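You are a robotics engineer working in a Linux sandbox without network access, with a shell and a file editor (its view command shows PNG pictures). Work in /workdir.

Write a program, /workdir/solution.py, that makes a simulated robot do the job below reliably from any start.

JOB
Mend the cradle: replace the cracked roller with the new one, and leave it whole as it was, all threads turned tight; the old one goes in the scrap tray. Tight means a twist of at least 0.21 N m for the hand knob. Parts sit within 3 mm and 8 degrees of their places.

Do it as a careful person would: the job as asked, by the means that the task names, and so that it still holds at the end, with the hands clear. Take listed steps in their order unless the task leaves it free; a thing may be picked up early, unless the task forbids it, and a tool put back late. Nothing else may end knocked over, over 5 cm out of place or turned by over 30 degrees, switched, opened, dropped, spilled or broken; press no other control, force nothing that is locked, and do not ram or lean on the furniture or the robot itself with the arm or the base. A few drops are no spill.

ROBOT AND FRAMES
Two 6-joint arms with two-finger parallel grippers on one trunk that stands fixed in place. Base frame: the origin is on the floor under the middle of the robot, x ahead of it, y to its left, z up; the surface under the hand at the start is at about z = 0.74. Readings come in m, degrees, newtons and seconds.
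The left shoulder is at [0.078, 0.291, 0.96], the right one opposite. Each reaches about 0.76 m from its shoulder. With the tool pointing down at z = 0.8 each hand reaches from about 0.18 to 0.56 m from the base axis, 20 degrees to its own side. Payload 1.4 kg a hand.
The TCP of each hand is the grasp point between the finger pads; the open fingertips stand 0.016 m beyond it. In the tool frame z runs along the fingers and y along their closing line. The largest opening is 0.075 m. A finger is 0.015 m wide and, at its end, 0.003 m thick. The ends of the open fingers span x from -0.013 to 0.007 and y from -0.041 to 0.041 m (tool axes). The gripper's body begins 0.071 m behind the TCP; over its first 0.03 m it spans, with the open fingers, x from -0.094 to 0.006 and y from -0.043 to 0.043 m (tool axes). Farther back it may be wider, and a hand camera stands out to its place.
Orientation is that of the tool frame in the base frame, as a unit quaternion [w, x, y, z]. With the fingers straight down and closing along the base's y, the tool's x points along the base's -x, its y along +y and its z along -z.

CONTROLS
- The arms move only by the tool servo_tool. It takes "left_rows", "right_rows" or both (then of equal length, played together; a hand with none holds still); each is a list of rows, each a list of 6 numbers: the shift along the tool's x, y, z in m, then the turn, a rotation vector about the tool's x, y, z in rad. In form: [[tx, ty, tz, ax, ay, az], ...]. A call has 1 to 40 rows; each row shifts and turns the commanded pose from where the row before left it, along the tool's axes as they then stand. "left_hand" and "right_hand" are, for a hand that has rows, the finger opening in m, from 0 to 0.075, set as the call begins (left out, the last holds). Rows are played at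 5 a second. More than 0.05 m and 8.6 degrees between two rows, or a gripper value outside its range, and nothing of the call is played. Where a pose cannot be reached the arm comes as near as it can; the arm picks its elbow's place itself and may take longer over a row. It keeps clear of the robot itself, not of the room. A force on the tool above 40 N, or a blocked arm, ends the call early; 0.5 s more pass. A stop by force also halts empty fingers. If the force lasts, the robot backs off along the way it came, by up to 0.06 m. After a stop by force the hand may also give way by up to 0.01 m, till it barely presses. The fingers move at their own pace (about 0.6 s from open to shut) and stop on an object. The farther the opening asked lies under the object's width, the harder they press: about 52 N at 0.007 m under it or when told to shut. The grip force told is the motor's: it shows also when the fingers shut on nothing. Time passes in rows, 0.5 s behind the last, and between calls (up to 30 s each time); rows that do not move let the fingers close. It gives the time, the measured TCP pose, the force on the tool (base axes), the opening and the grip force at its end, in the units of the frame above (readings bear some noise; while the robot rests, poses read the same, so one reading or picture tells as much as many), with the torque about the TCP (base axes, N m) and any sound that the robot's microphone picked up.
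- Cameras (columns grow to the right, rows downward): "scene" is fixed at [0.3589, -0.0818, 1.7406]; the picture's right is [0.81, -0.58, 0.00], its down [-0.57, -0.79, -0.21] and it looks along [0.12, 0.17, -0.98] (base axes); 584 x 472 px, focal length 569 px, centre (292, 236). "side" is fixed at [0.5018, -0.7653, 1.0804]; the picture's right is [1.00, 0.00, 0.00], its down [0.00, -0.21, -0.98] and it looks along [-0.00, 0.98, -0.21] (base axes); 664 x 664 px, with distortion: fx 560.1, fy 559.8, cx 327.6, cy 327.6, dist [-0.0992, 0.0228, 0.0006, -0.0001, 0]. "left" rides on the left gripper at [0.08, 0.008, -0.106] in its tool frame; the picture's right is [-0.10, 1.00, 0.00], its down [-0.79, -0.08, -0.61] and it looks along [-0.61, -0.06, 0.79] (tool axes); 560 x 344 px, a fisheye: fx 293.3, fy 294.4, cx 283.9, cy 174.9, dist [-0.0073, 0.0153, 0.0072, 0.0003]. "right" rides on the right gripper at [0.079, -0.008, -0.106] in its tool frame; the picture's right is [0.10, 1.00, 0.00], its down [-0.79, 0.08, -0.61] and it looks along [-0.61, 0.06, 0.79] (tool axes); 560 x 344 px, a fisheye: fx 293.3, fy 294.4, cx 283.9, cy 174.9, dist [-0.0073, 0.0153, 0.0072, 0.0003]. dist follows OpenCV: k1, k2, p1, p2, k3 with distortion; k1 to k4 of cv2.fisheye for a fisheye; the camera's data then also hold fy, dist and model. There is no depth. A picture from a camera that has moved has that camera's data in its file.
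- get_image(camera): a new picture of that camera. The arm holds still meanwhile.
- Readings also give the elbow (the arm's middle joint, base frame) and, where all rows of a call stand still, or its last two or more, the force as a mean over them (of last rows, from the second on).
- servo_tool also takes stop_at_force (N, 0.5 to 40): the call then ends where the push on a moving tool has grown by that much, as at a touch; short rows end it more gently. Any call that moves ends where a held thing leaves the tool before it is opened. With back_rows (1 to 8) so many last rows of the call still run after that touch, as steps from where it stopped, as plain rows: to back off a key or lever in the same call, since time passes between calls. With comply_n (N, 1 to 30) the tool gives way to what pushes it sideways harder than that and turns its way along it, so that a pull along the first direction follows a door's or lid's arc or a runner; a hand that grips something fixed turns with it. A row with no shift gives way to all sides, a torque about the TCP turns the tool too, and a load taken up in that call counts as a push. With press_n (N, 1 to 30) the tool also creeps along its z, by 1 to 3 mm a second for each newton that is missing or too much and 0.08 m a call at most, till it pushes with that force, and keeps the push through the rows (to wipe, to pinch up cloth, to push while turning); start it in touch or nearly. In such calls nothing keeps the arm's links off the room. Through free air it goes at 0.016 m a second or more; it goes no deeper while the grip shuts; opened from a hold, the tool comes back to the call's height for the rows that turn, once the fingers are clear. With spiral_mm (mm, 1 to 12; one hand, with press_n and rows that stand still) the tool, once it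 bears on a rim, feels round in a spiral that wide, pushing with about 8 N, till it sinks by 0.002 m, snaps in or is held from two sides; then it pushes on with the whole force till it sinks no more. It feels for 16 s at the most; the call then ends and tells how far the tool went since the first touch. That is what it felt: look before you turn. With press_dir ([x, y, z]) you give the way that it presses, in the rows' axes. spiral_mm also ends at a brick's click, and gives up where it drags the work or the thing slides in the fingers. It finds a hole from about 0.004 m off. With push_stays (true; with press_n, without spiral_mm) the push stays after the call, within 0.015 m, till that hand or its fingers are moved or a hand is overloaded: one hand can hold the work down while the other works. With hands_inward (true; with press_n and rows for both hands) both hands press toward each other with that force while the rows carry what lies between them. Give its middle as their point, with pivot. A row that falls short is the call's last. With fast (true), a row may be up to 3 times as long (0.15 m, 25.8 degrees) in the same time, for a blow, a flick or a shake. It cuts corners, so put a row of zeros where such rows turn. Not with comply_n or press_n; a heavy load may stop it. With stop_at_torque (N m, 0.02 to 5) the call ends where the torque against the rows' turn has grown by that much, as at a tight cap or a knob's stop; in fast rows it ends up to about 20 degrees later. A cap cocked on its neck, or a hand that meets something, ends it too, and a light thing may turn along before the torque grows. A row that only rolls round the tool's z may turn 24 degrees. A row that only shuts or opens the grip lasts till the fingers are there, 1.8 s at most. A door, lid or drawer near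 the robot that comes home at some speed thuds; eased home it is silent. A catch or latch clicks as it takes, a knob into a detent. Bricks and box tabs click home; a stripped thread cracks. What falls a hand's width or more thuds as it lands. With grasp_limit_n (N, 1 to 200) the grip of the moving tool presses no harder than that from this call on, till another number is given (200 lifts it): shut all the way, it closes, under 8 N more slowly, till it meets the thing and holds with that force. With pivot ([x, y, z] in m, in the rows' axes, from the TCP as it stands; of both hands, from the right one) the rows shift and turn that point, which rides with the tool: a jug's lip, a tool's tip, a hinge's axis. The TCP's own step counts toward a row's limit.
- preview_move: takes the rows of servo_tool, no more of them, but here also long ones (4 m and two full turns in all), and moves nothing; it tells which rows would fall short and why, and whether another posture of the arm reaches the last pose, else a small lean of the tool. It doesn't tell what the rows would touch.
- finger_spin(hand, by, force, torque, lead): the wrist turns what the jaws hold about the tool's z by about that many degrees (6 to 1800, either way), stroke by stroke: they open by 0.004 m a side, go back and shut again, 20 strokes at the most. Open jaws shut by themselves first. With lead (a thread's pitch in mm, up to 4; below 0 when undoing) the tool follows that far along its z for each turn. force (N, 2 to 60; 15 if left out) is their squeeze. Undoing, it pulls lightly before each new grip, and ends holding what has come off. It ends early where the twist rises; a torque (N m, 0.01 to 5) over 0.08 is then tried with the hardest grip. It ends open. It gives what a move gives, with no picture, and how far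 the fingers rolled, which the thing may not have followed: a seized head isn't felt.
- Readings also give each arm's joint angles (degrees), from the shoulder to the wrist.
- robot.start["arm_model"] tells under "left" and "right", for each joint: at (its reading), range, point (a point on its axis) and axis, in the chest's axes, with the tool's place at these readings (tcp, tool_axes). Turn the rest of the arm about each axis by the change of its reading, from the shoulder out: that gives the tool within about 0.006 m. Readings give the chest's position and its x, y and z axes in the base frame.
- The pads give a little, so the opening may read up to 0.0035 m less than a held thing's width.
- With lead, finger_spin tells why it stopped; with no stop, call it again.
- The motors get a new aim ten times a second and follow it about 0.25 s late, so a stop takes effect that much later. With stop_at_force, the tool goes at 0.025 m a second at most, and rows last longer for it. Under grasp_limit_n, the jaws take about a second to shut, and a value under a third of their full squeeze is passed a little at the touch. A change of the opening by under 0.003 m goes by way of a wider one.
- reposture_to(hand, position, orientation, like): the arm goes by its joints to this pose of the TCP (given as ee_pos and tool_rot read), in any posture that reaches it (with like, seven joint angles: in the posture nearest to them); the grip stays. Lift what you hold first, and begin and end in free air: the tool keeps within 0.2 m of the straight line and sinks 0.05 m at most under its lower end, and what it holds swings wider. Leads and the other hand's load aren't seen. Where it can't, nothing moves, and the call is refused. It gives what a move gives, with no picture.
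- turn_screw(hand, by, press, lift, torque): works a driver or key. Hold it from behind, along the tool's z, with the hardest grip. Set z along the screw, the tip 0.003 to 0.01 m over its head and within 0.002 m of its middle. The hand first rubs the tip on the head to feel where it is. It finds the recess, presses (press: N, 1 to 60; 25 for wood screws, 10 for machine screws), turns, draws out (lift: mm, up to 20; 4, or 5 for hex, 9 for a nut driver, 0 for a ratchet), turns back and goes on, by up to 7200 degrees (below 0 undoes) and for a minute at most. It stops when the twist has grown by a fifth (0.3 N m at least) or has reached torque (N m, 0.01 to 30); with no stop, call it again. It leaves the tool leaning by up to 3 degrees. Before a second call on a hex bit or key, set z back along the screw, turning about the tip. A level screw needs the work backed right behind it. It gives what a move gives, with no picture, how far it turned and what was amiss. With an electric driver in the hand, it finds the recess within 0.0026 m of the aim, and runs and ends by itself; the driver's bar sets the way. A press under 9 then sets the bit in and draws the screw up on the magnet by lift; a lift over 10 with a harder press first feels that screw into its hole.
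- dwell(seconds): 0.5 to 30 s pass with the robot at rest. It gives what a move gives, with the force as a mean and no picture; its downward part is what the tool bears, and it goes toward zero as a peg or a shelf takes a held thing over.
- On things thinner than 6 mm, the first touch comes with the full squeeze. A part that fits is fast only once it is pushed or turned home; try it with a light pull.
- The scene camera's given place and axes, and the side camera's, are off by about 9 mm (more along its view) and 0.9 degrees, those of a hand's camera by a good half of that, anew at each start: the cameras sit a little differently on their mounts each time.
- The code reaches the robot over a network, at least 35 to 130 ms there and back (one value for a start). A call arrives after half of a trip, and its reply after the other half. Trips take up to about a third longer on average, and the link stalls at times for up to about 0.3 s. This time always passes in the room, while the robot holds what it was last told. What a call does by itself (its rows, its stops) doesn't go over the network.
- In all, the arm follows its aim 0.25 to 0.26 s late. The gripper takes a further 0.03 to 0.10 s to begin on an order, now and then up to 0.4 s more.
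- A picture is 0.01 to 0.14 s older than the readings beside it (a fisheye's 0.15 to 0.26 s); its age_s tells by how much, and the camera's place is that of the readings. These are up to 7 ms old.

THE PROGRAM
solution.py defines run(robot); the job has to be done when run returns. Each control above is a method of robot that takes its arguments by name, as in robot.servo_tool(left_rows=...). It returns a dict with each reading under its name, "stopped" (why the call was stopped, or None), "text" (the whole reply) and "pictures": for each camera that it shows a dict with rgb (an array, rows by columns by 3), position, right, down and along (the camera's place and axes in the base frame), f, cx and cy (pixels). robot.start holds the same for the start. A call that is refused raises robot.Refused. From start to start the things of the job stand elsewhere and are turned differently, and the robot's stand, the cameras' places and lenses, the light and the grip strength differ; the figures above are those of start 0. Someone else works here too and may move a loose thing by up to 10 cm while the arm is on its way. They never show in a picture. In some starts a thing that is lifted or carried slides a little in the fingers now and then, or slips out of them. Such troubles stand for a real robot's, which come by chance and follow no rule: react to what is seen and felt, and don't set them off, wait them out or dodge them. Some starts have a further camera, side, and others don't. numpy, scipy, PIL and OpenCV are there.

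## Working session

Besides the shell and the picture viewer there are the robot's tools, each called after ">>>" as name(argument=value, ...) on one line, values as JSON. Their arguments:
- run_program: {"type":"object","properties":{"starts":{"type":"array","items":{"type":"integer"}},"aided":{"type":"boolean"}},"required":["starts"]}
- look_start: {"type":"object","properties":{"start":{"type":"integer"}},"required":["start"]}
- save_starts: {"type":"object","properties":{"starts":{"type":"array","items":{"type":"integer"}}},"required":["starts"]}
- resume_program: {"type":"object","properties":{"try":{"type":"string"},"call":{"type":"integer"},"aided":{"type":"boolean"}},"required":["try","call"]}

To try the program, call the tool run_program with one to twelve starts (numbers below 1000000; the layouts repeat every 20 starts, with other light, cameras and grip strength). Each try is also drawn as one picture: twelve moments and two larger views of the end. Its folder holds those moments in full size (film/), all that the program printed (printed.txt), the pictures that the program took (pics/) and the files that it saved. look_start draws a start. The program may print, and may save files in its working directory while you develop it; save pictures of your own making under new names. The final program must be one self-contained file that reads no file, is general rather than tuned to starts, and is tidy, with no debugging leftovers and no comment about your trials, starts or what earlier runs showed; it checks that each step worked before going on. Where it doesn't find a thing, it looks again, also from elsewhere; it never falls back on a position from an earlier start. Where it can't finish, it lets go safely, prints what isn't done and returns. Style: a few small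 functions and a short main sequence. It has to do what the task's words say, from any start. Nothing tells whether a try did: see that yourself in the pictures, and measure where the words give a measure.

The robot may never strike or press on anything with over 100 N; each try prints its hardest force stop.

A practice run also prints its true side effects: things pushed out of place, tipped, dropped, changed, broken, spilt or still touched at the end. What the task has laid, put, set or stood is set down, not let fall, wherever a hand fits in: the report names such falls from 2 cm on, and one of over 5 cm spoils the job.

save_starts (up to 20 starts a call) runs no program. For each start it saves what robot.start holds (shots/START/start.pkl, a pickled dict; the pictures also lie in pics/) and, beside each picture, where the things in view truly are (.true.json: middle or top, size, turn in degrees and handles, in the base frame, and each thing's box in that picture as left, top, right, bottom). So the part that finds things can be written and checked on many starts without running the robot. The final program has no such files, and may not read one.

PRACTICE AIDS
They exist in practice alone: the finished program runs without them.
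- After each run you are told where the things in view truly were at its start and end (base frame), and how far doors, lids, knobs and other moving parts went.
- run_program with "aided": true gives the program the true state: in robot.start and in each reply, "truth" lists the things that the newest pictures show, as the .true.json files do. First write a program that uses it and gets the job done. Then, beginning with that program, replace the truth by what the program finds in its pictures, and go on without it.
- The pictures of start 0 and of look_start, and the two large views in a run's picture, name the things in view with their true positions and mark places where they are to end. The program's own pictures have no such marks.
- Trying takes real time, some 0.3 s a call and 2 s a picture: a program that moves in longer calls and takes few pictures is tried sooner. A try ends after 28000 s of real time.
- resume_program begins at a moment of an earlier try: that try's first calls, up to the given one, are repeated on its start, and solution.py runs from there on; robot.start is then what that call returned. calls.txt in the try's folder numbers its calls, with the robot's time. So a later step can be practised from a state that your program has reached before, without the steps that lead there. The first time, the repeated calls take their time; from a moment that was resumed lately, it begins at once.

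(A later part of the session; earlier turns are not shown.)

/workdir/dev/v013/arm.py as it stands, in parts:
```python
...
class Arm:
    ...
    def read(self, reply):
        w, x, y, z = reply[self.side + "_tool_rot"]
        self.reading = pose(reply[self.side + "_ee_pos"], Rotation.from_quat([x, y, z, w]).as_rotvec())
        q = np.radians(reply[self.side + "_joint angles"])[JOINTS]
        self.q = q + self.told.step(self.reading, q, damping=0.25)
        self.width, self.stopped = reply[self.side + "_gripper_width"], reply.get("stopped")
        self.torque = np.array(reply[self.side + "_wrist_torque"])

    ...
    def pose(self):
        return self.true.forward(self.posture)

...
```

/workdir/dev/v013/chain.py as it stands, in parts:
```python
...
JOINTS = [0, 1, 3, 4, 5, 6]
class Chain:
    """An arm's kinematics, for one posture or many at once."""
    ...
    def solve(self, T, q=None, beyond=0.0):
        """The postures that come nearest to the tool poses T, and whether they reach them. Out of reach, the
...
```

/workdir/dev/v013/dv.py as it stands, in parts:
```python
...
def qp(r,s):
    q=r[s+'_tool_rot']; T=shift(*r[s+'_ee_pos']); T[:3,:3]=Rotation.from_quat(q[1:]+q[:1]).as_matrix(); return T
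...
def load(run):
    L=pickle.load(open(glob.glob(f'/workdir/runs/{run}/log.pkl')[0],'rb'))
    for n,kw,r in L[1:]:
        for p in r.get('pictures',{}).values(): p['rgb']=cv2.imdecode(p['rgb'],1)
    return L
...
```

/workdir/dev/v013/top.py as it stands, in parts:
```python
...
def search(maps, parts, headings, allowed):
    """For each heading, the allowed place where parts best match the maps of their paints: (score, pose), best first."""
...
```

```bash
cd /workdir/dev; cat >> u6.py <<'E'
print('----')
for x in sorted(res,key=lambda x:abs(x[6][2])):
    if 2.45<abs(x[6][2])<3.3: print(*x[:7])
E
python u6.py | sed -n '/----/,$p' | cut -c1-110 | head -70
```

```text
----
True 0.05 False 011_start6 42 [-6.54 -5.45 -9.75] [ 2.03 -0.54 -2.46]
True 0.05 False 013_start11 48 [ 5.07 -3.18  3.38] [-2.7   0.19 -2.48]
True 0.05 False 011_start6 36 [ -0.04  -7.   -10.13] [ 2.56  0.67 -2.49]
True 0.05 False 013_start11 100 [ 5.07 -3.95  3.26] [-2.57  0.84 -2.49]
True 0.05 False 013_start1 41 [4.89 2.08 5.82] [-2.69 -1.47 -2.51]
True 0.05 False 013_start17 75 [ 5.24 -0.88  4.33] [-2.45 -0.99 -2.51]
True 0.05 False 013_start11 67 [ 3.76 -3.23  4.05] [-2.86  0.2  -2.52]
True 0.05 False 013_start1 38 [4.87 2.43 5.62] [-3.17 -1.75 -2.52]
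True 0.05 False 013_start11 104 [-0.01 -4.78  1.34] [-2.   -0.87 -2.53]
True 0.05 False 012_start4 40 [5.34 0.57 6.91] [-3.03 -1.2  -2.54]
True 0.05 False 013_start1 132 [-5.2  -1.98 -2.31] [ 1.66 -1.86 -2.55]
True 0.05 False 013_start5 83 [ 4.16 -0.52  4.68] [-2.48 -1.79 -2.55]
False 0.025 False 011_start6 160 [-3.06  1.89 -4.54] [-1.05  2.2   2.57]
True 0.05 False 011_start6 113 [ -6.62  -6.12 -13.77] [ 2.57 -1.37 -2.57]
False 0 False 012_start10 400 [ 0.74 10.95  1.88] [0.47 0.29 2.58]
True 0.05 False 013_start17 68 [ 2.3  -1.39  1.49] [-2.35 -1.49 -2.59]
True 0.05 False 012_start4 334 [ 1.25  5.1  -6.85] [-2.27  1.21  2.6 ]
True 0.05 False 011_start6 92 [ -1.02  -9.21 -16.1 ] [ 3.24  0.27 -2.6 ]
True 0.05 False 012_start10 440 [ 3.47 -0.26 -3.67] [-0.75  1.2   2.61]
True 0.05 False 013_start11 107 [ 0.2  -5.42  4.78] [-1.77 -1.13 -2.61]
True 0.05 True 013_start9 44 [14.42 -0.87  4.48] [-3.01  1.24 -2.61]
True 0.05 False 013_start1 59 [2.87 0.02 4.1 ] [-1.07 -1.25 -2.63]
True 0.05 False 012_start10 40 [ 1.   -3.19 -2.35] [ 1.51 -0.   -2.63]
False 0 False 012_start10 409 [ 3.14 11.98  3.51] [0.35 1.25 2.63]
True 0.05 False 012_start4 71 [ 3.9  -1.46  5.87] [-2.59 -1.57 -2.64]
True 0.05 False 013_start11 45 [ 4.53 -2.89  6.73] [-2.94  0.35 -2.65]
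True 0.05 False 013_start1 77 [ 0.19  1.04 -0.43] [-1.63 -1.49 -2.67]
True 0.05 True 013_start3 79 [13.55  0.26  9.47] [-3.21  0.95 -2.67]
True 0.05 False 012_start4 47 [4.03 0.58 4.97] [-2.64 -1.34 -2.68]
True 0.05 False 013_start7 322 [  7.82   3.35 -10.08] [-1.42  1.55  2.68]
True 0.05 False 013_start5 68 [5.92 0.52 7.36] [-2.56 -1.25 -2.68]
True 0.05 False 011_start6 102 [ -5.11  -4.82 -13.36] [ 2.27 -1.06 -2.69]
True 0.05 False 013_start11 121 [ 6.96 -4.05  4.67] [-2.75  0.35 -2.69]
True 0.05 False 013_start1 52 [3.6  1.52 2.58] [-2.67 -1.6  -2.7 ]
True 0.05 False 013_start1 74 [2.89 1.86 3.19] [-2.75 -2.11 -2.7 ]
True 0.05 False 012_start4 50 [3.31 0.34 4.37] [-2.54 -0.86 -2.7 ]
True 0.05 False 013_start11 216 [  0.74  -4.48 -10.9 ] [ 1.69  0.72 -2.71]
True 0.05 False 013_start5 77 [5.97 0.37 4.51] [-2.75 -0.6  -2.71]
True 0.05 False 013_start5 86 [ 5.58 -0.04  4.07] [-2.63 -0.75 -2.72]
True 0.05 False 013_start11 72 [ 6.41 -3.38  7.42] [-2.44  0.59 -2.72]
True 0.05 False 013_start1 62 [4.86 0.98 3.68] [-2.43 -1.79 -2.75]
True 0.05 False 012_start4 88 [ 6.45 -0.4   7.98] [-3.05 -0.56 -2.76]
True 0.05 False 012_start4 53 [ 1.96 -0.52  4.18] [-2.48 -1.87 -2.77]
True 0.05 False 013_start5 96 [ 7.1  -0.39  7.89] [-2.71 -0.67 -2.77]
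True 0.05 False 013_start1 135 [-0.32 -4.02 -8.09] [ 2.42 -0.55 -2.79]
True 0.05 False 013_start17 62 [ 1.54 -2.22  2.71] [-2.14 -1.76 -2.8 ]
True 0.05 False 013_start1 67 [3.15 1.86 0.76] [-2.53 -2.19 -2.81]
True 0.05 False 013_start5 105 [ 6.56 -0.11  6.3 ] [-2.76 -0.82 -2.84]
True 0.05 False 012_start4 85 [ 4.37 -0.73  5.99] [-2.61 -1.28 -2.85]
False 0 False 012_start10 426 [1.15 3.3  5.76] [0.03 1.29 2.86]
True 0.05 False 012_start4 65 [ 0.88 -0.81  4.12] [-2.46 -1.49 -2.86]
True 0.05 False 013_start5 89 [4.56 0.   3.5 ] [-2.57 -0.79 -2.86]
True 0.05 False 012_start4 68 [ 2.72 -1.28  6.68] [-2.42 -1.61 -2.87]
True 0.05 False 012_start6 60 [ -3.27  -4.65 -11.24] [ 1.87  0.17 -2.88]
True 0.05 True 013_start11 384 [-10.71   3.59 -10.02] [-1.99 -1.07  2.89]
True 0.05 False 013_start1 48 [ 1.92 -0.4   2.61] [-2.24 -2.41 -2.89]
True 0.05 False 012_start4 56 [5.75 0.05 5.92] [-2.64 -1.12 -2.93]
True 0.05 False 011_start6 100 [ -5.86  -4.56 -12.95] [ 2.29 -0.84 -2.93]
True 0.05 False 012_start4 59 [4.89 0.13 8.45] [-2.63 -1.03 -2.94]
False 0 False 012_start10 429 [0.72 1.55 3.43] [0.33 1.27 2.94]
True 0.05 False 013_start7 310 [ 6.43  0.94 -8.5 ] [-1.08  0.25  2.95]
True 0.05 False 012_start4 74 [ 5.09 -0.9   7.04] [-2.46 -1.15 -2.95]
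True 0.05 False 013_start1 80 [7.71 2.69 7.33] [-2.46 -1.36 -2.96]
True 0.05 False 011_start6 89 [-7.19 -5.28 -8.72] [ 2.29 -0.99 -2.96]
True 0.05 True 013_start7 326 [ 8.2   4.25 -9.82] [-1.6   1.59  2.96]
False 0 False 012_start10 420 [0.68 3.13 4.83] [0.13 1.32 2.99]
True 0.05 False 013_start11 219 [-3.23 -4.42 -9.66] [ 1.71 -0.27 -3.  ]
False 0 False 012_start10 403 [ 4.04 12.32  4.12] [-0.03  1.29  3.03]
True 0.05 False 012_start6 122 [-6.68 -0.79 -9.2 ] [ 1.11 -0.43 -3.03]
```

```bash
cd /workdir; grep -l -i preview runs/*/calls.txt runs/*/printed.txt 2>/dev/null | head; grep -h -i -A3 "preview" runs/*/printed.txt 2>/dev/null | head -10 | cut -c1-600; head -3 runs/013_start3/calls.txt | cut -c1-300; cd dev; cat > u7.py <<'E'
exec(open('/workdir/dev/dv.py').read())
import re
for run,n0 in (('013_start11',384),('013_start7',326),('013_start17',200),('013_start17',238)):
  L=pickle.load(open(f'/workdir/runs/{run}/log.pkl','rb')); side='left' if 'left_rows' in L[n0][1] else 'right'
  for hyp in('wanted','measured'):
    C=qp(L[0][2],side); out=[]
    for i,(n,kw,r) in enumerate(L[:n0+14]):
        if n=='servo_tool' and kw.get(side+'_rows'):
            rows=np.array(kw[side+'_rows']); m=re.search(r'as the arm can: row (\d+)',r['text'])
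            if m: rows=rows[:int(m[1])]
            for row in rows: C=C@pose(row[:3],row[3:])
            if r['stopped'] or m and hyp=='measured': C=qp(r,side)
            ch=Chain(L[0][2],side); q=np.radians(r[side+'_joint angles'])[JOINTS]
            if i>=n0-3: out.append((i,'S' if m else '',np.degrees(ch.solve(C,q,beyond=1)[0]-ch.solve(qp(r,side),q,beyond=1)[0]).round(1)))
    print(run,hyp); print(*out[:9],sep='\n')
E
python u7.py
```

```text
1 4.4 s servo_tool
2 9.2 s servo_tool
3 9.3 s get_image
013_start11 wanted
(381, '', array([-0.2, -1.8,  1.3, -1.2,  0.7,  0. ]))
(383, '', array([ 1.1, -2.1,  1.1, -1.1, -0.8, -1.8]))
(384, 'S', array([ 1. , -2.1,  1. , -1.1, -1.1, -1.3]))
(385, 'S', array([ -1.3,  -2.6,   3.7,  -7.1,  -0.8, -10.7]))
(386, 'S', array([  0.8,  -0.4,   1.1,  -3.1,   4.1, -11.6]))
(387, 'S', array([ -2.7,   0.8,  -0.1,  -0.3,  -1.2, -12.9]))
(388, 'S', array([ -5.6,   2.1,  -0.5,   1.8,  -4.9, -14.4]))
(389, '', array([ -4.7,   2.3,  -0.6,   1.4,  -4.5, -14.2]))
(390, 'S', array([ -7.2,   4.6,  -1.8,   4.1,  -7.8, -15.8]))
013_start11 measured
(381, '', array([-0.2, -1.8,  1.3, -1.2,  0.7,  0. ]))
(383, '', array([ 1.1, -2.1,  1.1, -1.1, -0.8, -1.8]))
(384, 'S', array([0., 0., 0., 0., 0., 0.]))
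(385, 'S', array([0., 0., 0., 0., 0., 0.]))
(386, 'S', array([0., 0., 0., 0., 0., 0.]))
(387, 'S', array([0., 0., 0., 0., 0., 0.]))
(388, 'S', array([0., 0., 0., 0., 0., 0.]))
(389, '', array([ 0.9,  0.2, -0.1, -0.4,  0.3,  0.2]))
(390, 'S', array([0., 0., 0., 0., 0., 0.]))
013_start7 wanted
(323, '', array([ 0.5,  2.1, -0.2, -0.4,  1.2,  2.3]))
(324, '', array([ 0.5,  2.1, -0.2,  0.1,  1.1,  2.1]))
(325, '', array([ 0.7, -1.7,  0.6, -0.8, -1.3,  3.6]))
(326, 'S', array([ 0.7, -1.7,  0.5, -0.9, -1.5,  2.7]))
(327, 'S', array([ 0.7, -1.5,  1.8, -2.6, -1.5, 11.5]))
(328, '', array([-1. ,  1. ,  1.8, -4.5, -3.1,  8. ]))
(329, 'S', array([-0.2, -2.9,  5. , -9. , -3.2, 15.4]))
(330, 'S', array([ 0.3, -2.6,  4. , -8.2, -2.9, 22.6]))
(331, '', array([-1.3, -1.6,  5.7, -4.8, -2.8, 19.3]))
013_start7 measured
(323, '', array([ 0.5,  2.1, -0.2, -0.4,  1.2,  2.3]))
(324, '', array([ 0.5,  2.1, -0.2,  0.1,  1.1,  2.1]))
(325, '', array([ 0.7, -1.7,  0.6, -0.8, -1.3,  3.6]))
(326, 'S', array([0., 0., 0., 0., 0., 0.]))
(327, 'S', array([0., 0., 0., 0., 0., 0.]))
(328, '', array([-0.2,  2.3,  0.7, -2.3, -1.2, -1.9]))
(329, 'S', array([0., 0., 0., 0., 0., 0.]))
(330, 'S', array([0., 0., 0., 0., 0., 0.]))
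(331, '', array([-0.1,  1.6,  1.1,  3.7,  0.8, -1.6]))
013_start17 wanted
(198, '', array([ 0. ,  3. , -0.9, -6.8, -1.9,  1.2]))
(200, 'S', array([ 3.6,  3.4,  2.1, -7.9,  4.3,  4.1]))
(201, 'S', array([ 1.5,  2.3,  1. , -3.4,  2.4,  2.5]))
(202, '', array([ 1.8,  2.9,  1.5, -4.4,  2.3,  2.6]))
(203, 'S', array([-1.1,  3. , -2.3,  0.7,  0.7, -0.2]))
(204, '', array([-0.8,  3. , -2.4,  2.4,  0.4, -0.2]))
(205, '', array([-0.7,  1.5, -4.8,  1.2,  1. ,  0.2]))
(206, '', array([ 3.7, -2.6, -2.9,  0.8,  0.9,  4.8]))
013_start17 measured
(198, '', array([ 0. ,  3. , -0.9, -6.8, -1.9,  1.2]))
(200, 'S', array([0., 0., 0., 0., 0., 0.]))
(201, 'S', array([0., 0., 0., 0., 0., 0.]))
(202, '', array([ 0.4,  0.5,  0.6, -1. , -0.2,  0.1]))
(203, 'S', array([0., 0., 0., 0., 0., 0.]))
(204, '', array([ 0.3, -0. , -0.1,  1.7, -0.3, -0. ]))
(205, '', array([ 0.3, -1.6, -2.7,  0.8,  0.4,  0.5]))
(206, '', array([ 1.4, -1. , -3.7,  1.1, -0.3,  2.2]))
013_start17 wanted
(236, '', array([ 2.5,  0.6, -1.2,  1.2,  3.7,  1.5]))
(238, 'S', array([-1.1,  2.1, -1.9,  0.2,  3.2, -0.9]))
(239, '', array([-0.6,  2.2, -1.8,  0.3,  3.6, -0.4]))
(240, '', array([-0.8,  2.1, -1.4, -0.3,  3.2, -0.6]))
(241, '', array([-0.9,  2.1, -1.4, -0.4,  3.1, -0.6]))
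(243, '', array([-1.2,  1.6, -1.6,  0.6,  2.9, -0.9]))
(244, '', array([-1.1,  1.6, -1.6,  0.4,  3. , -0.7]))
(245, '', array([-1.1,  1.7, -1.5,  0.2,  3.1, -0.7]))
(246, '', array([-1.1,  1.7, -1.8,  0.7,  3. , -0.9]))
013_start17 measured
(236, '', array([ 1.2, -0.9, -0.3,  1.6,  1.6,  0.8]))
(238, 'S', array([0., 0., 0., 0., 0., 0.]))
(239, '', array([ 0.8,  0. ,  0.1, -0. ,  0.5,  0.7]))
(240, '', array([ 0.6, -0.1,  0.6, -0.5,  0.2,  0.6]))
(241, '', array([ 0.4, -0.2,  0.6, -0.6,  0.1,  0.6]))
(243, '', array([ 0.5, -0.3,  0.4,  0. ,  0.1,  0.6]))
(244, '', array([ 0.6, -0.3,  0.3, -0.1,  0.2,  0.8]))
(245, '', array([ 0.6, -0.3,  0.5, -0.4,  0.3,  0.8]))
(246, '', array([ 0.6, -0.3,  0.2,  0.2,  0.1,  0.6]))
```

```bash
cd /workdir/dev; grep -v -E "land|sink|File|\^|~|^    [a-z]| cal |stroke |travel|arrived|find |pull" ../runs/013_start5/notes.txt | cut -c1-140 | tail -n +4
```

```text
[28 70s]    plan put the keeper frame aside 2.1
[28 70s] STEP lay_new_roller_ready
[28 70s]    direct 8.9
[28 70s]    plan reach the new roller 7.4
[28 70s] take new roller right [-0.   40.36  2.95] tool z [ 0.7   0.12 -0.71] | truth-me [  3. -12.] yaw -1 foot 0.737 tilt 5
[30 81s]    look new roller 0.81 67 [-6.81 -0.29 -0.47  0.37 -2.06 -0.92]
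[33 86s]    look new roller 0.88 37 [ 5.21  2.9  -0.23 -0.04  0.34 -0.52]
[37 95s]    width 0.0343 | truth-me [31.  9.] yaw 28 foot 0.734 tilt 48
[38 97s]    risen [ -4.83  -3.05 -10.6   -0.97   1.28  -0.72]
[42 105s]    hand new roller 0.20 90 [ 10.65   0.36   8.59  -1.06 -14.37  -0.37]
[42 105s]    lifted | truth-me [31.  8.] yaw 28 foot 0.763 tilt 48
[42 105s]    plan bring the new roller nearer 3.8
[51 124s]    laid new roller dz 4.3 | truth-me [-10.  15.] yaw 18 foot 0.730 tilt 44
[51 124s] STEP unscrew
[51 124s]    plan turn the hand knob 1.9
[51 124s]    strokes left 25 -90.0 30.0
[54 138s]    look cradle 0.98 268 [-0.04 -0.99 -0.32 -0.03 -0.12  0.05]
[57 143s]    look cradle 0.93 278 [ 0.13  0.3   0.14 -0.05 -0.07  0.03]
[124 338s]    hand hand knob 0.98 45 [-1.19  0.11 -0.98  0.42 -1.58 -0.08]
[124 338s]    plan put the hand knob aside 2.1
[133 352s]    laid hand knob dz -0.5 | truth-me [  8. -12.] yaw 4 foot 0.740 tilt 0
[133 352s] STEP unscrew
[133 352s]    plan turn the hand knob 0.0
[133 352s]    strokes left 0 -115.0 65.0
[135 356s]    look cradle 0.79 372 [-2.17  0.45  0.32  0.12  0.29 -0.26]
[137 359s]    look cradle 0.77 333 [ 0.68  1.7  -0.59  0.14 -0.12  0.21]
[186 493s]    hand hand knob 1.00 43 [-1.32  0.04 -0.16  0.06 -0.75 -0.03]
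[186 493s]    plan put the hand knob aside 1.7
[195 509s]    laid hand knob dz -0.3 | truth-me [ 12. -12.] yaw 13 foot 0.740 tilt 0
[195 509s] STEP lift_frame_off
[195 509s]    plan put the keeper frame aside 2.1
[195 509s] take keeper frame left [ 1.  74.  30.5] tool z [ 0.  0. -1.] | truth-me [ 11. -14.] yaw -0 foot 0.792 tilt 0
[197 514s]    look cradle 0.84 333 [-1.4  -1.13 -0.37 -0.21  0.06 -0.19]
[199 517s]    look cradle 0.81 328 [ 1.07 -0.11  0.42 -0.15 -0.17  0.41]
[201 521s]    width 0.0077 | truth-me [ 11. -13.] yaw -1 foot 0.792 tilt 0
[202 523s]    risen [-5.37  1.42 -9.64  0.92  1.42 -0.1 ]
[205 528s]    hand keeper frame 0.92 281 [-1.66  0.59 -0.29 -0.05 -0.25  0.47]
[205 528s]    lifted | truth-me [ 11. -13.] yaw -0 foot 0.822 tilt 1
[205 528s]    plan put the keeper frame aside 2.1
[214 546s]    laid keeper frame dz 0.4 | truth-me [ 15. -14.] yaw -0 foot 0.740 tilt 0
[214 546s] STEP scrap_old_roller
[214 546s]    plan carry the cracked roller to its place 0.7
[214 546s] take cracked roller left [-0.  1.  6.] tool z [ 0. -0. -1.] | truth-me [ 10. -12.] yaw -1 foot 0.752 tilt 15
[216 554s]    look cradle 0.94 529 [-0.17 -0.56  0.    0.18 -0.12 -0.32]
[218 557s]    look cradle 0.89 498 [ 1.04  1.56 -0.1   0.03 -0.06  0.14]
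[221 563s]    width 0.0316 | truth-me [ 10. -14.] yaw -0 foot 0.752 tilt 15
[222 565s]    risen [-2.2   0.33 -8.31  0.58  0.41  0.04]
[224 568s]    hand cracked roller 0.76 55 [ 1.87  0.12 -0.67 -0.1   0.34  0.47]
[224 568s]    lifted | truth-me [ 11. -14.] yaw 0 foot 0.781 tilt 15
[224 568s]    plan put the cracked roller there 0.0
[226 573s]    hand cracked roller 0.89 57 [-0.08  0.01  1.45 -0.01  0.34 -0.18]
[226 573s]    look scrap tray 1.00 94 [ 1.65 -0.47 -0.22  0.2  -0.05 -0.4 ]
[232 581s]    laid cracked roller dz 2.1 | truth-me [ 15. -13.] yaw -1 foot 0.739 tilt 11
[232 581s] STEP put_back
[232 581s]    plan carry the new roller to its place 1.1
[232 581s] take new roller left [-0.   -3.04  5.47] tool z [ 0.13 -0.22 -0.97] | truth-me [10. 37.] yaw 10 foot 0.735 tilt 11
[234 588s]    look new roller 0.89 63 [ 0.03 46.84 -2.93  0.29  0.17  9.94]
[236 591s]    look new roller 0.98 91 [-0.56  1.82  0.17 -0.18 -0.15  0.32]
[238 595s]    width 0.03 | truth-me [ 11. -12.] yaw -1 foot 0.735 tilt 11
[239 597s]    risen [-2.82  2.76 -6.02  0.9   0.58 -0.08]
[242 602s]    hand new roller 0.96 56 [0.24 0.15 1.39 0.43 0.14 0.52]
[242 602s]    lifted | truth-me [ 10. -12.] yaw -1 foot 0.769 tilt 11
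[242 602s]    plan put the new roller there 0.5
[244 606s]    hand new roller 0.73 56 [ 0.12  0.13 -0.29 -0.14  0.19 -0.01]
[244 606s]    look cradle 0.93 433 [ 2.61 -0.82  0.44  0.   -0.24  0.06]
[246 609s]    hand new roller 0.77 56 [ 0.03  0.02 -0.03 -0.03  0.02 -0.01]
[246 609s]    look cradle 0.92 426 [-1.6   0.91  0.08  0.06  0.23  0.01]
[248 612s]    hand new roller 0.95 56 [-0.   -0.03  0.06  0.06 -0.01  0.03]
[248 612s]    look cradle 0.89 430 [ 0.28 -0.31 -0.46 -0.01 -0.09  0.01]
[252 621s]    above [-0.25 -0.28 18.64 -0.01 -0.15  0.  ] true [-0.3 -1.  16.5] yaw 0 tilt 12
[257 625s]    hand new roller 0.80 33 [ 0.21  0.06 -0.06 -0.07 -0.06 -0.01]
[257 625s]    look cradle 0.79 448 [-1.07  0.83 -0.36 -0.15  0.27  0.12]
[257 625s]    down 0 [1.37 0.48] true [ 0.3  1.  -0.5] yaw 0 tilt 11
[260 630s]    put [ 0.3  1.  -0.5] yaw 0 tilt 15
[260 630s] STEP put_back
[260 630s]    plan carry the keeper frame to its place 0.0
[260 630s] take keeper frame left [ 1.  74.  30.5] tool z [ 0.  0. -1.] | truth-me [ 15. -14.] yaw -0 foot 0.740 tilt 0
[262 635s]    look keeper frame 0.88 333 [ 3.23 -0.73  0.2   0.51 -0.19 -0.27]
[264 637s]    look keeper frame 0.86 317 [-3.48  0.27 -0.24 -0.25  0.21  0.21]
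[266 641s]    width 0.0079 | truth-me [ 16. -12.] yaw -0 foot 0.740 tilt 0
[267 643s]    risen [-3.85 -2.56 -6.31 -0.62  1.17  0.  ]
[270 648s]    hand keeper frame 0.90 279 [ 0.89  0.84 -0.52  0.15  0.37  0.36]
[270 648s]    lifted | truth-me [ 14. -13.] yaw -1 foot 0.771 tilt 1
[270 648s]    plan put the keeper frame there 0.0
[272 655s]    hand keeper frame 0.89 279 [ 0.2   0.47  0.41  0.01 -0.16  0.16]
[272 655s]    look cradle 0.91 448 [ 0.56 -1.65  1.35 -0.27 -0.23 -0.18]
[275 659s]    hand keeper frame 0.91 278 [-0.43 -0.11 -0.08 -0.02  0.14 -0.15]
[275 659s]    look cradle 0.92 420 [-1.29  0.01 -0.59 -0.06  0.45 -0.1 ]
[277 662s]    hand keeper frame 0.92 279 [ 0.38 -0.33 -0.17 -0.05  0.    0.06]
[277 662s]    look cradle 0.92 406 [-0.8   0.14  0.47  0.12 -0.    0.12]
[282 672s]    above [-0.54  0.18 25.74  0.27  0.14  0.07] true [ 1.6  1.6 26. ] yaw 0 tilt 0
[288 677s]    hand keeper frame 0.92 249 [ 0.19 -0.16  0.23 -0.44 -0.16  0.05]
[288 677s]    look cradle 0.85 275 [ 0.11  0.25 -1.31  0.3  -0.18 -0.05]
[288 677s]    down 0 [0.39 3.33] true [-0.3 -1.   2. ] yaw 0 tilt 1
[291 682s]    put [-0.3 -1.   0. ] yaw 0 tilt 0
[291 682s] STEP screw_on
[291 682s]    plan turn the hand knob 0.0
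[291 682s]    strokes left 0 -115.0 65.0
[291 682s]    plan reach the hand knob 0.1
[291 682s] take hand knob left [-0.87 -0.5  21.5 ] tool z [ 0.  0. -1.] | truth-me [ 12. -12.] yaw 13 foot 0.740 tilt 0
[293 688s]    look hand knob 1.00 69 [ 1.91  0.98  0.44 -0.    0.    0.  ]
[296 692s]    look hand knob 0.99 71 [-1.66 -0.62  0.37  0.    0.    0.  ]
[298 696s]    width 0.0297 | truth-me [ 11. -14.] yaw 13 foot 0.740 tilt 1
[299 698s]    risen [ 2.47 -0.94  0.87 -0.07 -0.05 -0.03]
[301 700s]    hand hand knob 0.98 46 [ 0.96  0.01 -0.62  0.11 -0.21 -0.03]
[301 700s]    lifted | truth-me [ 10. -12.] yaw 12 foot 0.775 tilt 1
[303 704s]    hand hand knob 0.98 46 [ 0.23 -0.01 -0.37 -0.08  0.09 -0.03]
[303 704s]    look cradle 0.99 271 [-0.36  1.82 -0.83  0.14  0.06 -0.18]
[305 707s]    hand hand knob 0.98 47 [-0.27 -0.08  0.29 -0.34  0.46  0.07]
[305 707s]    look cradle 0.99 277 [ 1.57  0.65  0.19  0.14 -0.03  0.13]
[307 709s]    hand hand knob 1.00 46 [ 0.09 -0.   -0.14 -0.08  0.09 -0.03]
[307 709s]    look cradle 0.98 269 [ 0.09  0.02 -0.06 -0.07  0.02  0.06]
[308 712s]    above [ 0.52 -0.6  17.12  0.2  -0.05  0.01] true [-0.2 -0.5 16. ] yaw -61 tilt 1
[311 714s]    hand hand knob 0.94 47 [-0.16 -0.01  0.08  0.01  0.32 -0.03]
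[311 714s]    look cradle 0.98 259 [-0.21  0.2  -0.4   0.04  0.07  0.01]
[311 714s]    down 0 [13.66 13.69] true [-0.5 -1.4 13. ] yaw -61 tilt 1
[314 720s]    hand hand knob 1.00 47 [ 0.1   0.04 -0.01  0.02 -0.35 -0.03]
[314 720s]    look cradle 0.98 260 [-0.11 -0.08  0.54  0.05 -0.01 -0.11]
[314 720s]    down 0.004 [13.93 13.56] true [-3.6 -4.6 13. ] yaw -62 tilt 2
[316 722s]    hand hand knob 0.98 46 [ 0.03 -0.   -0.01  0.04  0.02 -0.03]
[316 722s]    look cradle 0.98 260 [-0.31 -0.3   1.13 -0.09 -0.11 -0.03]
[318 724s]    hand hand knob 0.98 47 [-0.08 -0.01  0.11 -0.01 -0.05  0.02]
[318 724s]    look cradle 0.97 263 [ 0.57  0.28 -1.18  0.02  0.1   0.12]
[319 727s]    above [ 0.52  0.21 18.5  -0.19 -0.12 -0.03] true [ 0.8 -0.8 18. ] yaw -61 tilt 1
[322 729s]    hand hand knob 0.96 47 [ 0.08 -0.02 -0.07  0.04 -0.12 -0.03]
[322 729s]    look cradle 0.99 257 [-0.45  0.13 -0.77  0.04  0.04 -0.04]
[322 729s]    down 0 [13.43 13.54] true [ 1.1  0.2 13. ] yaw -61 tilt 0
[325 735s]    hand hand knob 0.98 45 [-0.59  0.04  0.21  0.11 -0.35 -0.02]
[325 735s]    look cradle 0.97 254 [ 0.28 -0.09  1.07  0.06 -0.05  0.01]
[325 735s]    down 0.004 [7.76 7.73] true [0.1 0.5 7. ] yaw -64 tilt 0
[597 1121s] STEP screw_on
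[597 1121s]    plan turn the hand knob 1.9
[597 1121s]    strokes left 25 -90.0 30.0
[597 1121s]    plan reach the hand knob 1.1
[597 1121s] take hand knob left [-4.14  1.11 20.33] tool z [ 0.3  -0.3  -0.91] | truth-me [  8. -12.] yaw 4 foot 0.740 tilt 0
[599 1125s]    look hand knob 1.00 72 [ 4.39 -0.71  1.01  0.    0.   -0.  ]
[602 1130s]    look hand knob 0.99 72 [-4.17  0.41  0.06 -0.    0.   -0.  ]
[604 1135s]    width 0.0286 | truth-me [  9. -11.] yaw 6 foot 0.740 tilt 0
[605 1138s]    risen [ 0.35  0.35 -2.59  0.11  0.13  0.04]
[607 1140s]    hand hand knob 0.96 49 [ 1.05 -0.05  0.62  0.06 -1.28 -0.02]
[607 1140s]    lifted | truth-me [  7. -12.] yaw 6 foot 0.772 tilt 0
[609 1144s]    hand hand knob 0.90 48 [-0.02  0.11  0.27  0.22 -0.5  -0.06]
[609 1144s]    look cradle 0.83 419 [ 2.35 -2.21  2.16 -0.27 -0.08  0.28]
[611 1147s]    hand hand knob 0.94 47 [ 0.06  0.02 -0.07  0.04 -0.02 -0.08]
[611 1147s]    look cradle 0.83 414 [-1.17  0.74 -0.27  0.03  0.18  0.04]
[613 1149s]    hand hand knob 0.89 47 [-0.15  0.01  0.19  0.45 -0.75 -0.06]
[613 1149s]    look cradle 0.82 395 [-0.33 -0.03  0.11  0.03 -0.05  0.04]
[619 1163s]    above [-0.63  0.72 16.5   0.19  0.1  -0.02] true [ 1.4  1.1 18. ] yaw -57 tilt 3
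[621 1164s]    hand hand knob 0.89 47 [-0.12  0.01  0.08 -0.23  0.82  0.01]
[621 1164s]    look cradle 0.80 391 [ 1.04 -0.32 -0.49 -0.02 -0.09 -0.08]
[621 1164s]    down 0 [15.49 15.69] true [-0.1 -0.5 16. ] yaw -57 tilt 2
[624 1170s]    hand hand knob 0.93 46 [-0.12 -0.06  0.29  0.07 -0.22 -0.02]
[624 1170s]    look cradle 0.80 382 [-0.38  0.58  1.09  0.14 -0.   -0.07]
[624 1170s]    down 0.004 [12.47 12.48] true [-2.4  2.4 14. ] yaw -57 tilt 2
[626 1172s]    hand hand knob 0.96 48 [ 0.12 -0.   -0.16 -0.26 -0.04 -0.04]
[626 1172s]    look cradle 0.80 413 [ 0.74 -0.14  0.48 -0.08 -0.03  0.01]
[628 1175s]    hand hand knob 0.92 48 [ 0.14  0.02 -0.26 -0.02  0.15  0.04]
[628 1175s]    look cradle 0.81 406 [-1.36  0.18 -1.11  0.05  0.17  0.1 ]
[629 1178s]    above [ 0.68 -0.65 18.53 -0.33 -0.13  0.15] true [-0.1 -0.5 20. ] yaw -57 tilt 2
[631 1178s]    hand hand knob 0.94 48 [-0.03 -0.06  0.    0.14 -0.35 -0.02]
[631 1178s]    look cradle 0.81 392 [ 0.66 -0.83 -0.37 -0.06 -0.08 -0.07]
[631 1178s]    down 0 [17.53 17.36] true [-2.4 -0.8 18. ] yaw -57 tilt 1
[634 1185s]    hand hand knob 0.93 46 [-0.23  0.01  0.3  -0.04  0.34  0.04]
[634 1185s]    look cradle 0.80 376 [ 0.27  1.24  0.65  0.08 -0.02 -0.  ]
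[634 1185s]    down 0.004 [12.35 12.23] true [-5.5  2.3 13. ] yaw -57 tilt 1
[636 1187s]    hand hand knob 0.96 48 [ 0.17 -0.01 -0.2  -0.2   0.01  0.01]
[636 1187s]    look cradle 0.79 399 [-0.3   0.25  0.59  0.01  0.09  0.02]
[638 1190s]    hand hand knob 0.88 48 [ 0.09  0.1  -0.12  0.12  0.03 -0.1 ]
[638 1190s]    look cradle 0.81 404 [-0.31 -0.94 -0.73 -0.17 -0.03 -0.03]
[644 1203s]    above [ 0.16 -0.4  20.26  0.1  -0.07  0.01] true [-0.1 -0.5 22. ] yaw -57 tilt 2
[648 1206s]    hand hand knob 0.94 48 [-0.18  0.07  0.88  1.28 -1.73 -0.16]
[648 1206s]    look cradle 0.82 369 [-0.62 -0.3  -0.85  0.07  0.05 -0.03]
[648 1206s]    down 0 [6.27 5.66] true [-0.1 -0.5  7. ] yaw -56 tilt 0
```

```bash
cd /workdir/dev; sed -n '/^\[325 /,/^\[597 /p' ../runs/013_start5/notes.txt | grep "stroke " | cut -d'|' -f1 | awk 'NR<14 || NR%6==0 || NR>222' | cut -c1-130; echo; sed -n '/^\[648 /,$p' ../runs/013_start5/notes.txt | grep "stroke " | cut -d'|' -f1 | cut -c1-130 > /tmp/k2; wc -l /tmp/k2; awk 'NR<18 || NR%6==0' /tmp/k2; tail -14 /tmp/k2
```

```text
[326 742s]    stroke 180 now -115 lag 181.0 0.0287 [-0.03  0.04  0.05] true [0.1 0.5 7. ] yaw -64 tilt 0 
[330 754s]    stroke 180 now -115 lag 180.8 0.0305 [-0.15  0.05  0.05] true [0.1 0.5 6. ] yaw -46 tilt 0 
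[334 767s]    stroke 180 now -115 lag 180.6 0.0308 [0.03 0.49 0.05] true [0.1 0.5 6. ] yaw -41 tilt 0 
[338 780s]    stroke 180 now -115 lag 180.9 0.0296 [-0.22  0.15  0.04] true [0.1 0.5 5. ] yaw -28 tilt 0 
[342 792s]    stroke 180 now -115 lag 181.2 0.0284 [-0.12 -0.05  0.06] true [0.1 0.5 4. ] yaw -20 tilt 0 
[346 805s]    stroke 180 now -115 lag 180.7 0.0308 [-0.09  0.13  0.07] true [0.1 0.5 4. ] yaw 3 tilt 0 
[352 821s]    stroke 180 now -115 lag 180.5 0.0309 [0.04 0.57 0.04] true [0.1 0.5 3. ] yaw 46 tilt 0 
[356 834s]    stroke 180 now -115 lag 181.1 0.0291 [-0.11 -0.01  0.05] true [0.1 0.5 3. ] yaw 68 tilt 0 
[360 846s]    stroke 180 now -115 lag 180.2 0.0302 [-0.24 -0.17  0.08] true [0.1 0.5 2. ] yaw 79 tilt 0 
[364 858s]    stroke 144 now -79 lag 180.9 0.0303 [-0.01  0.42  0.07] true [0.1 0.5 2. ] yaw -17 tilt 0 
[365 859s]    stroke 4 now -83 lag 180.8 0.0303 [-0.22 -0.2   0.07] true [0.1 0.5 2. ] yaw -21 tilt 0 
[366 860s]    stroke 4 now -87 lag 180.6 0.0303 [-0.18 -0.05  0.06] true [0.1 0.5 2. ] yaw -26 tilt 0 
[367 861s]    stroke 4 now -91 lag 180.3 0.0302 [-0.18  0.3   0.06] true [0.1 0.5 2. ] yaw -30 tilt 0 
[372 866s]    stroke 4 now -111 lag 179.4 0.0302 [0.13 0.53 0.03] true [0.1 0.5 2. ] yaw -51 tilt 0 
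[383 884s]    stroke 4 now 45 lag 181.3 0.0306 [0.25 0.63 0.09] true [0.1 0.5 2. ] yaw -22 tilt 0 
[389 890s]    stroke 4 now 21 lag 180.5 0.0306 [0.14 0.06 0.07] true [0.1 0.5 2. ] yaw -47 tilt 0 
[395 896s]    stroke 4 now -3 lag 180.4 0.0306 [-0.19 -0.42  0.08] true [0.1 0.5 2. ] yaw -72 tilt 0 
[401 902s]    stroke 4 now -27 lag 180.3 0.0306 [-0.26 -0.1   0.01] true [0.1 0.5 2. ] yaw 84 tilt 0 
[407 908s]    stroke 4 now -51 lag 180.8 0.0306 [ 0.21 -0.22  0.1 ] true [0.1 0.5 2. ] yaw 61 tilt 0 
[413 914s]    stroke 4 now -75 lag 180.2 0.0306 [0.25 0.07 0.06] true [0.1 0.5 2. ] yaw 36 tilt 0 
[419 921s]    stroke 4 now -99 lag 180.0 0.0306 [0.09 0.24 0.07] true [0.1 0.5 1. ] yaw 12 tilt 0 
[428 934s]    stroke 4 now 57 lag 179.6 0.0306 [-0.06 -0.45  0.06] true [0.1 0.5 2. ] yaw 33 tilt 0 
[434 940s]    stroke 4 now 33 lag 180.2 0.0306 [0.04 0.06 0.07] true [0.1 0.5 1. ] yaw 9 tilt 0 
[440 946s]    stroke 4 now 9 lag 180.3 0.0306 [-0.35 -0.06  0.06] true [0.1 0.5 1. ] yaw -15 tilt 0 
[446 953s]    stroke 4 now -15 lag 180.1 0.0306 [-0.25 -0.07  0.05] true [0.1 0.5 1. ] yaw -39 tilt 0 
[452 959s]    stroke 4 now -39 lag 180.2 0.0306 [-0.31 -0.03  0.05] true [0.1 0.5 1. ] yaw -63 tilt 0 
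[458 965s]    stroke 4 now -63 lag 179.9 0.0306 [-0.27  0.39  0.07] true [0.1 0.5 1. ] yaw -88 tilt 0 
[464 971s]    stroke 4 now -87 lag 179.9 0.0306 [0.11 0.61 0.02] true [-0.2 -0.5  1. ] yaw 68 tilt 0 
[470 977s]    stroke 4 now -111 lag 179.6 0.0306 [0.01 0.57 0.07] true [-0.2 -0.5  1. ] yaw 44 tilt 0 
[479 990s]    stroke 4 now 45 lag 180.2 0.0306 [-0.07  0.45  0.05] true [0.1 0.5 1. ] yaw 68 tilt 0 
[485 996s]    stroke 4 now 21 lag 180.2 0.0306 [-0.02  0.24  0.08] true [0.1 0.5 1. ] yaw 44 tilt 0 
[491 1003s]    stroke 4 now -3 lag 180.1 0.0306 [-0.41 -0.03  0.12] true [0.1 0.5 1. ] yaw 20 tilt 0 
[497 1009s]    stroke 4 now -27 lag 180.2 0.0306 [-0.35 -0.26  0.08] true [-0.2 -0.5  1. ] yaw -4 tilt 0 
[503 1015s]    stroke 4 now -51 lag 180.5 0.0306 [0.22 0.26 0.07] true [-0.2 -0.5  1. ] yaw -27 tilt 0 
[509 1021s]    stroke 4 now -75 lag 180.3 0.0306 [0.01 0.41 0.07] true [-0.2 -0.5  1. ] yaw -52 tilt 0 
[515 1028s]    stroke 4 now -99 lag 180.0 0.0306 [0.16 0.34 0.02] true [-0.2 -0.5  1. ] yaw -76 tilt 0 
[524 1040s]    stroke 4 now 57 lag 180.5 0.0308 [0.01 0.14 0.02] true [-0.2 -0.5  1. ] yaw -47 tilt 0 
[530 1047s]    stroke 4 now 33 lag 180.7 0.0308 [0.23 0.45 0.05] true [-0.2 -0.5  1. ] yaw -71 tilt 0 
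[536 1053s]    stroke 4 now 9 lag 180.7 0.0308 [0.28 0.48 0.08] true [-0.2 -0.5  0. ] yaw 85 tilt 0 
[542 1059s]    stroke 4 now -15 lag 180.2 0.0308 [-0.23  0.    0.11] true [-0.2 -0.5  0. ] yaw 61 tilt 0 
[548 1066s]    stroke 4 now -39 lag 179.7 0.0308 [-0.27  0.11  0.03] true [-0.2 -0.5  0. ] yaw 37 tilt 0 
[554 1072s]    stroke 4 now -63 lag 180.1 0.0308 [-0.27  0.09  0.05] true [-0.2 -0.5  0. ] yaw 13 tilt 0 
[560 1078s]    stroke 4 now -87 lag 180.3 0.0308 [-0.14  0.09  0.1 ] true [-0.2 -0.5  0. ] yaw -11 tilt 0 
[566 1084s]    stroke 4 now -111 lag 179.5 0.0308 [-0.06  0.87  0.05] true [-0.2 -0.5  0. ] yaw -35 tilt 0 
[575 1098s]    stroke 4 now 45 lag 180.7 0.0304 [0.42 0.79 0.07] true [-0.2 -0.5  0. ] yaw -10 tilt 0 
[581 1104s]    stroke 4 now 21 lag 180.3 0.0304 [0.19 0.34 0.05] true [-0.2 -0.5  0. ] yaw -35 tilt 0 
[587 1110s]    stroke 4 now -3 lag 180.4 0.0304 [-0.04  0.3   0.09] true [-0.2 -0.5  0. ] yaw -58 tilt 0 
[593 1117s]    stroke 4 now -27 lag 182.5 0.0304 [-0.08 -0.25  0.35] true [-0.2 -0.5  0. ] yaw -80 tilt 0 
[594 1118s]    stroke 4 now -31 lag 182.8 0.0304 [-0.08  0.28  0.43] true [-0.2 -0.5  0. ] yaw -83 tilt 0 

119 /tmp/k2
[649 1212s]    stroke 120 now -90 lag 180.7 0.0285 [ 0.11 -0.08  0.05] true [-0.1 -0.5  7. ] yaw 4 tilt 0 
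[653 1227s]    stroke 120 now -90 lag 180.0 0.0304 [0.31 0.04 0.07] true [-0.1 -0.5  7. ] yaw 63 tilt 0 
[657 1242s]    stroke 120 now -90 lag 180.6 0.0304 [ 0.21 -0.08  0.07] true [-0.1 -0.5  6. ] yaw -57 tilt 0 
[661 1256s]    stroke 120 now -90 lag 180.9 0.0287 [0.34 0.16 0.1 ] true [-0.1 -0.5  6. ] yaw 4 tilt 0 
[665 1270s]    stroke 120 now -90 lag 180.5 0.0306 [0.32 0.01 0.03] true [-0.1 -0.5  5. ] yaw 63 tilt 0 
[669 1284s]    stroke 120 now -90 lag 181.0 0.0303 [0.34 0.25 0.05] true [-0.1 -0.5  5. ] yaw -55 tilt 0 
[673 1298s]    stroke 120 now -90 lag 180.8 0.0288 [0.42 0.36 0.07] true [-0.1 -0.5  5. ] yaw 5 tilt 0 
[677 1312s]    stroke 120 now -90 lag 180.3 0.0305 [ 0.12 -0.71  0.06] true [-0.1 -0.5  4. ] yaw 64 tilt 0 
[681 1326s]    stroke 120 now -90 lag 180.5 0.0306 [0.23 0.23 0.01] true [-0.1 -0.5  4. ] yaw -56 tilt 0 
[685 1340s]    stroke 120 now -90 lag 181.3 0.0286 [0.31 0.55 0.08] true [-0.1 -0.5  3. ] yaw 4 tilt 0 
[689 1354s]    stroke 120 now -90 lag 180.8 0.0303 [0.41 0.47 0.08] true [-0.1 -0.5  3. ] yaw 62 tilt 0 
[693 1368s]    stroke 120 now -90 lag 181.2 0.0306 [0.26 0.32 0.08] true [-0.1 -0.5  2. ] yaw -57 tilt 0 
[697 1383s]    stroke 120 now -90 lag 180.7 0.0286 [0.33 0.16 0.06] true [-0.1 -0.5  2. ] yaw 3 tilt 0 
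[701 1398s]    stroke 120 now -90 lag 180.3 0.0303 [-0.04 -0.52  0.07] true [-0.1 -0.5  2. ] yaw 63 tilt 0 
[705 1409s]    stroke 84 now -54 lag 181.2 0.0306 [0.22 0.28 0.11] true [-0.1 -0.5  1. ] yaw -21 tilt 0 
[706 1410s]    stroke 4 now -58 lag 180.8 0.0306 [0.   0.45 0.06] true [-0.1 -0.5  1. ] yaw -25 tilt 0 
[707 1411s]    stroke 4 now -62 lag 180.0 0.0307 [-0.01  0.04  0.06] true [-0.1 -0.5  1. ] yaw -30 tilt 0 
[708 1412s]    stroke 4 now -66 lag 180.6 0.0307 [0.07 0.45 0.09] true [-0.1 -0.5  1. ] yaw -33 tilt 0 
[717 1427s]    stroke 4 now 26 lag 180.4 0.029 [0.06 0.17 0.04] true [-0.1 -0.5  1. ] yaw -57 tilt 0 
[723 1433s]    stroke 4 now 2 lag 180.6 0.0286 [-0.1  -0.28  0.08] true [-0.1 -0.5  1. ] yaw -82 tilt 0 
[729 1439s]    stroke 4 now -22 lag 180.4 0.0286 [-0.11 -0.19  0.08] true [-0.1 -0.5  1. ] yaw 74 tilt 0 
[735 1445s]    stroke 4 now -46 lag 180.2 0.0286 [0.33 0.23 0.1 ] true [-0.1 -0.5  1. ] yaw 49 tilt 0 
[741 1451s]    stroke 4 now -70 lag 180.3 0.0285 [0.32 0.42 0.08] true [-0.1 -0.5  1. ] yaw 25 tilt 0 
[750 1466s]    stroke 4 now 26 lag 180.1 0.0307 [ 0.06 -0.22  0.11] true [-0.1 -0.5  1. ] yaw -1 tilt 0 
[756 1472s]    stroke 4 now 2 lag 179.9 0.0307 [ 0.08 -0.02  0.09] true [-0.1 -0.5  1. ] yaw -26 tilt 0 
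[762 1478s]    stroke 4 now -22 lag 180.3 0.0307 [0.1  0.24 0.08] true [-0.1 -0.5  1. ] yaw -49 tilt 0 
[768 1485s]    stroke 4 now -46 lag 179.8 0.0306 [0.03 0.19 0.07] true [-0.1 -0.5  1. ] yaw -74 tilt 0 
[774 1491s]    stroke 4 now -70 lag 179.8 0.0306 [-0.06 -0.14  0.05] true [-0.1 -0.5  0. ] yaw 82 tilt 0 
[784 1507s]    stroke 4 now 26 lag 180.7 0.0303 [-0.22 -0.34  0.07] true [-0.1 -0.5  0. ] yaw 58 tilt 0 
[790 1513s]    stroke 4 now 2 lag 180.7 0.0303 [-0.12 -0.18  0.08] true [-0.1 -0.5  0. ] yaw 34 tilt 0 
[796 1520s]    stroke 4 now -22 lag 180.6 0.0303 [0.   0.33 0.09] true [-0.1 -0.5  0. ] yaw 10 tilt 0 
[802 1526s]    stroke 4 now -46 lag 180.7 0.0303 [0.13 0.31 0.08] true [-0.1 -0.5  0. ] yaw -14 tilt 0 
[808 1532s]    stroke 4 now -70 lag 180.6 0.0303 [-0.07  0.15  0.09] true [-0.1 -0.5  0. ] yaw -37 tilt 0 
[817 1546s]    stroke 4 now 26 lag 180.9 0.0286 [ 0.   -0.07  0.13] true [-0.1 -0.5  0. ] yaw -61 tilt 0 
[806 1530s]    stroke 4 now -62 lag 180.4 0.0303 [-0.01  0.17  0.11] true [-0.1 -0.5  0. ] yaw -30 tilt 0 
[807 1531s]    stroke 4 now -66 lag 180.6 0.0303 [0.14 0.34 0.08] true [-0.1 -0.5  0. ] yaw -33 tilt 0 
[808 1532s]    stroke 4 now -70 lag 180.6 0.0303 [-0.07  0.15  0.09] true [-0.1 -0.5  0. ] yaw -37 tilt 0 
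[809 1533s]    stroke 4 now -74 lag 180.7 0.0304 [0.11 0.39 0.08] true [-0.1 -0.5  0. ] yaw -41 tilt 0 
[810 1534s]    stroke 4 now -78 lag 180.9 0.0304 [0.13 0.4  0.06] true [-0.1 -0.5  0. ] yaw -45 tilt 0 
[811 1535s]    stroke 4 now -82 lag 180.7 0.0304 [0.21 0.4  0.08] true [-0.1 -0.5  0. ] yaw -49 tilt 0 
[812 1536s]    stroke 4 now -86 lag 180.0 0.0304 [-0.02 -0.26  0.11] true [-0.1 -0.5  0. ] yaw -54 tilt 0 
[813 1537s]    stroke 4 now -90 lag 180.3 0.0304 [0.29 0.23 0.14] true [-0.1 -0.5  0. ] yaw -57 tilt 0 
[817 1546s]    stroke 4 now 26 lag 180.9 0.0286 [ 0.   -0.07  0.13] true [-0.1 -0.5  0. ] yaw -61 tilt 0 
[818 1547s]    stroke 4 now 22 lag 180.7 0.0286 [0.27 0.4  0.22] true [-0.1 -0.5  0. ] yaw -65 tilt 0 
[819 1548s]    stroke 4 now 18 lag 180.9 0.0286 [0.25 0.21 0.27] true [-0.1 -0.5  0. ] yaw -69 tilt 0 
[820 1549s]    stroke 4 now 14 lag 181.9 0.0286 [-0.21 -0.38  0.3 ] true [-0.1 -0.5  0. ] yaw -71 tilt 0 
[821 1550s]    stroke 4 now 10 lag 182.1 0.0286 [ 0.03 -0.13  0.38] true [-0.1 -0.5  0. ] yaw -75 tilt 0 
[822 1551s]    stroke 4 now 6 lag 182.4 0.0286 [ 0.11 -0.21  0.45] true [-0.1 -0.5  0. ] yaw -79 tilt 0 
```

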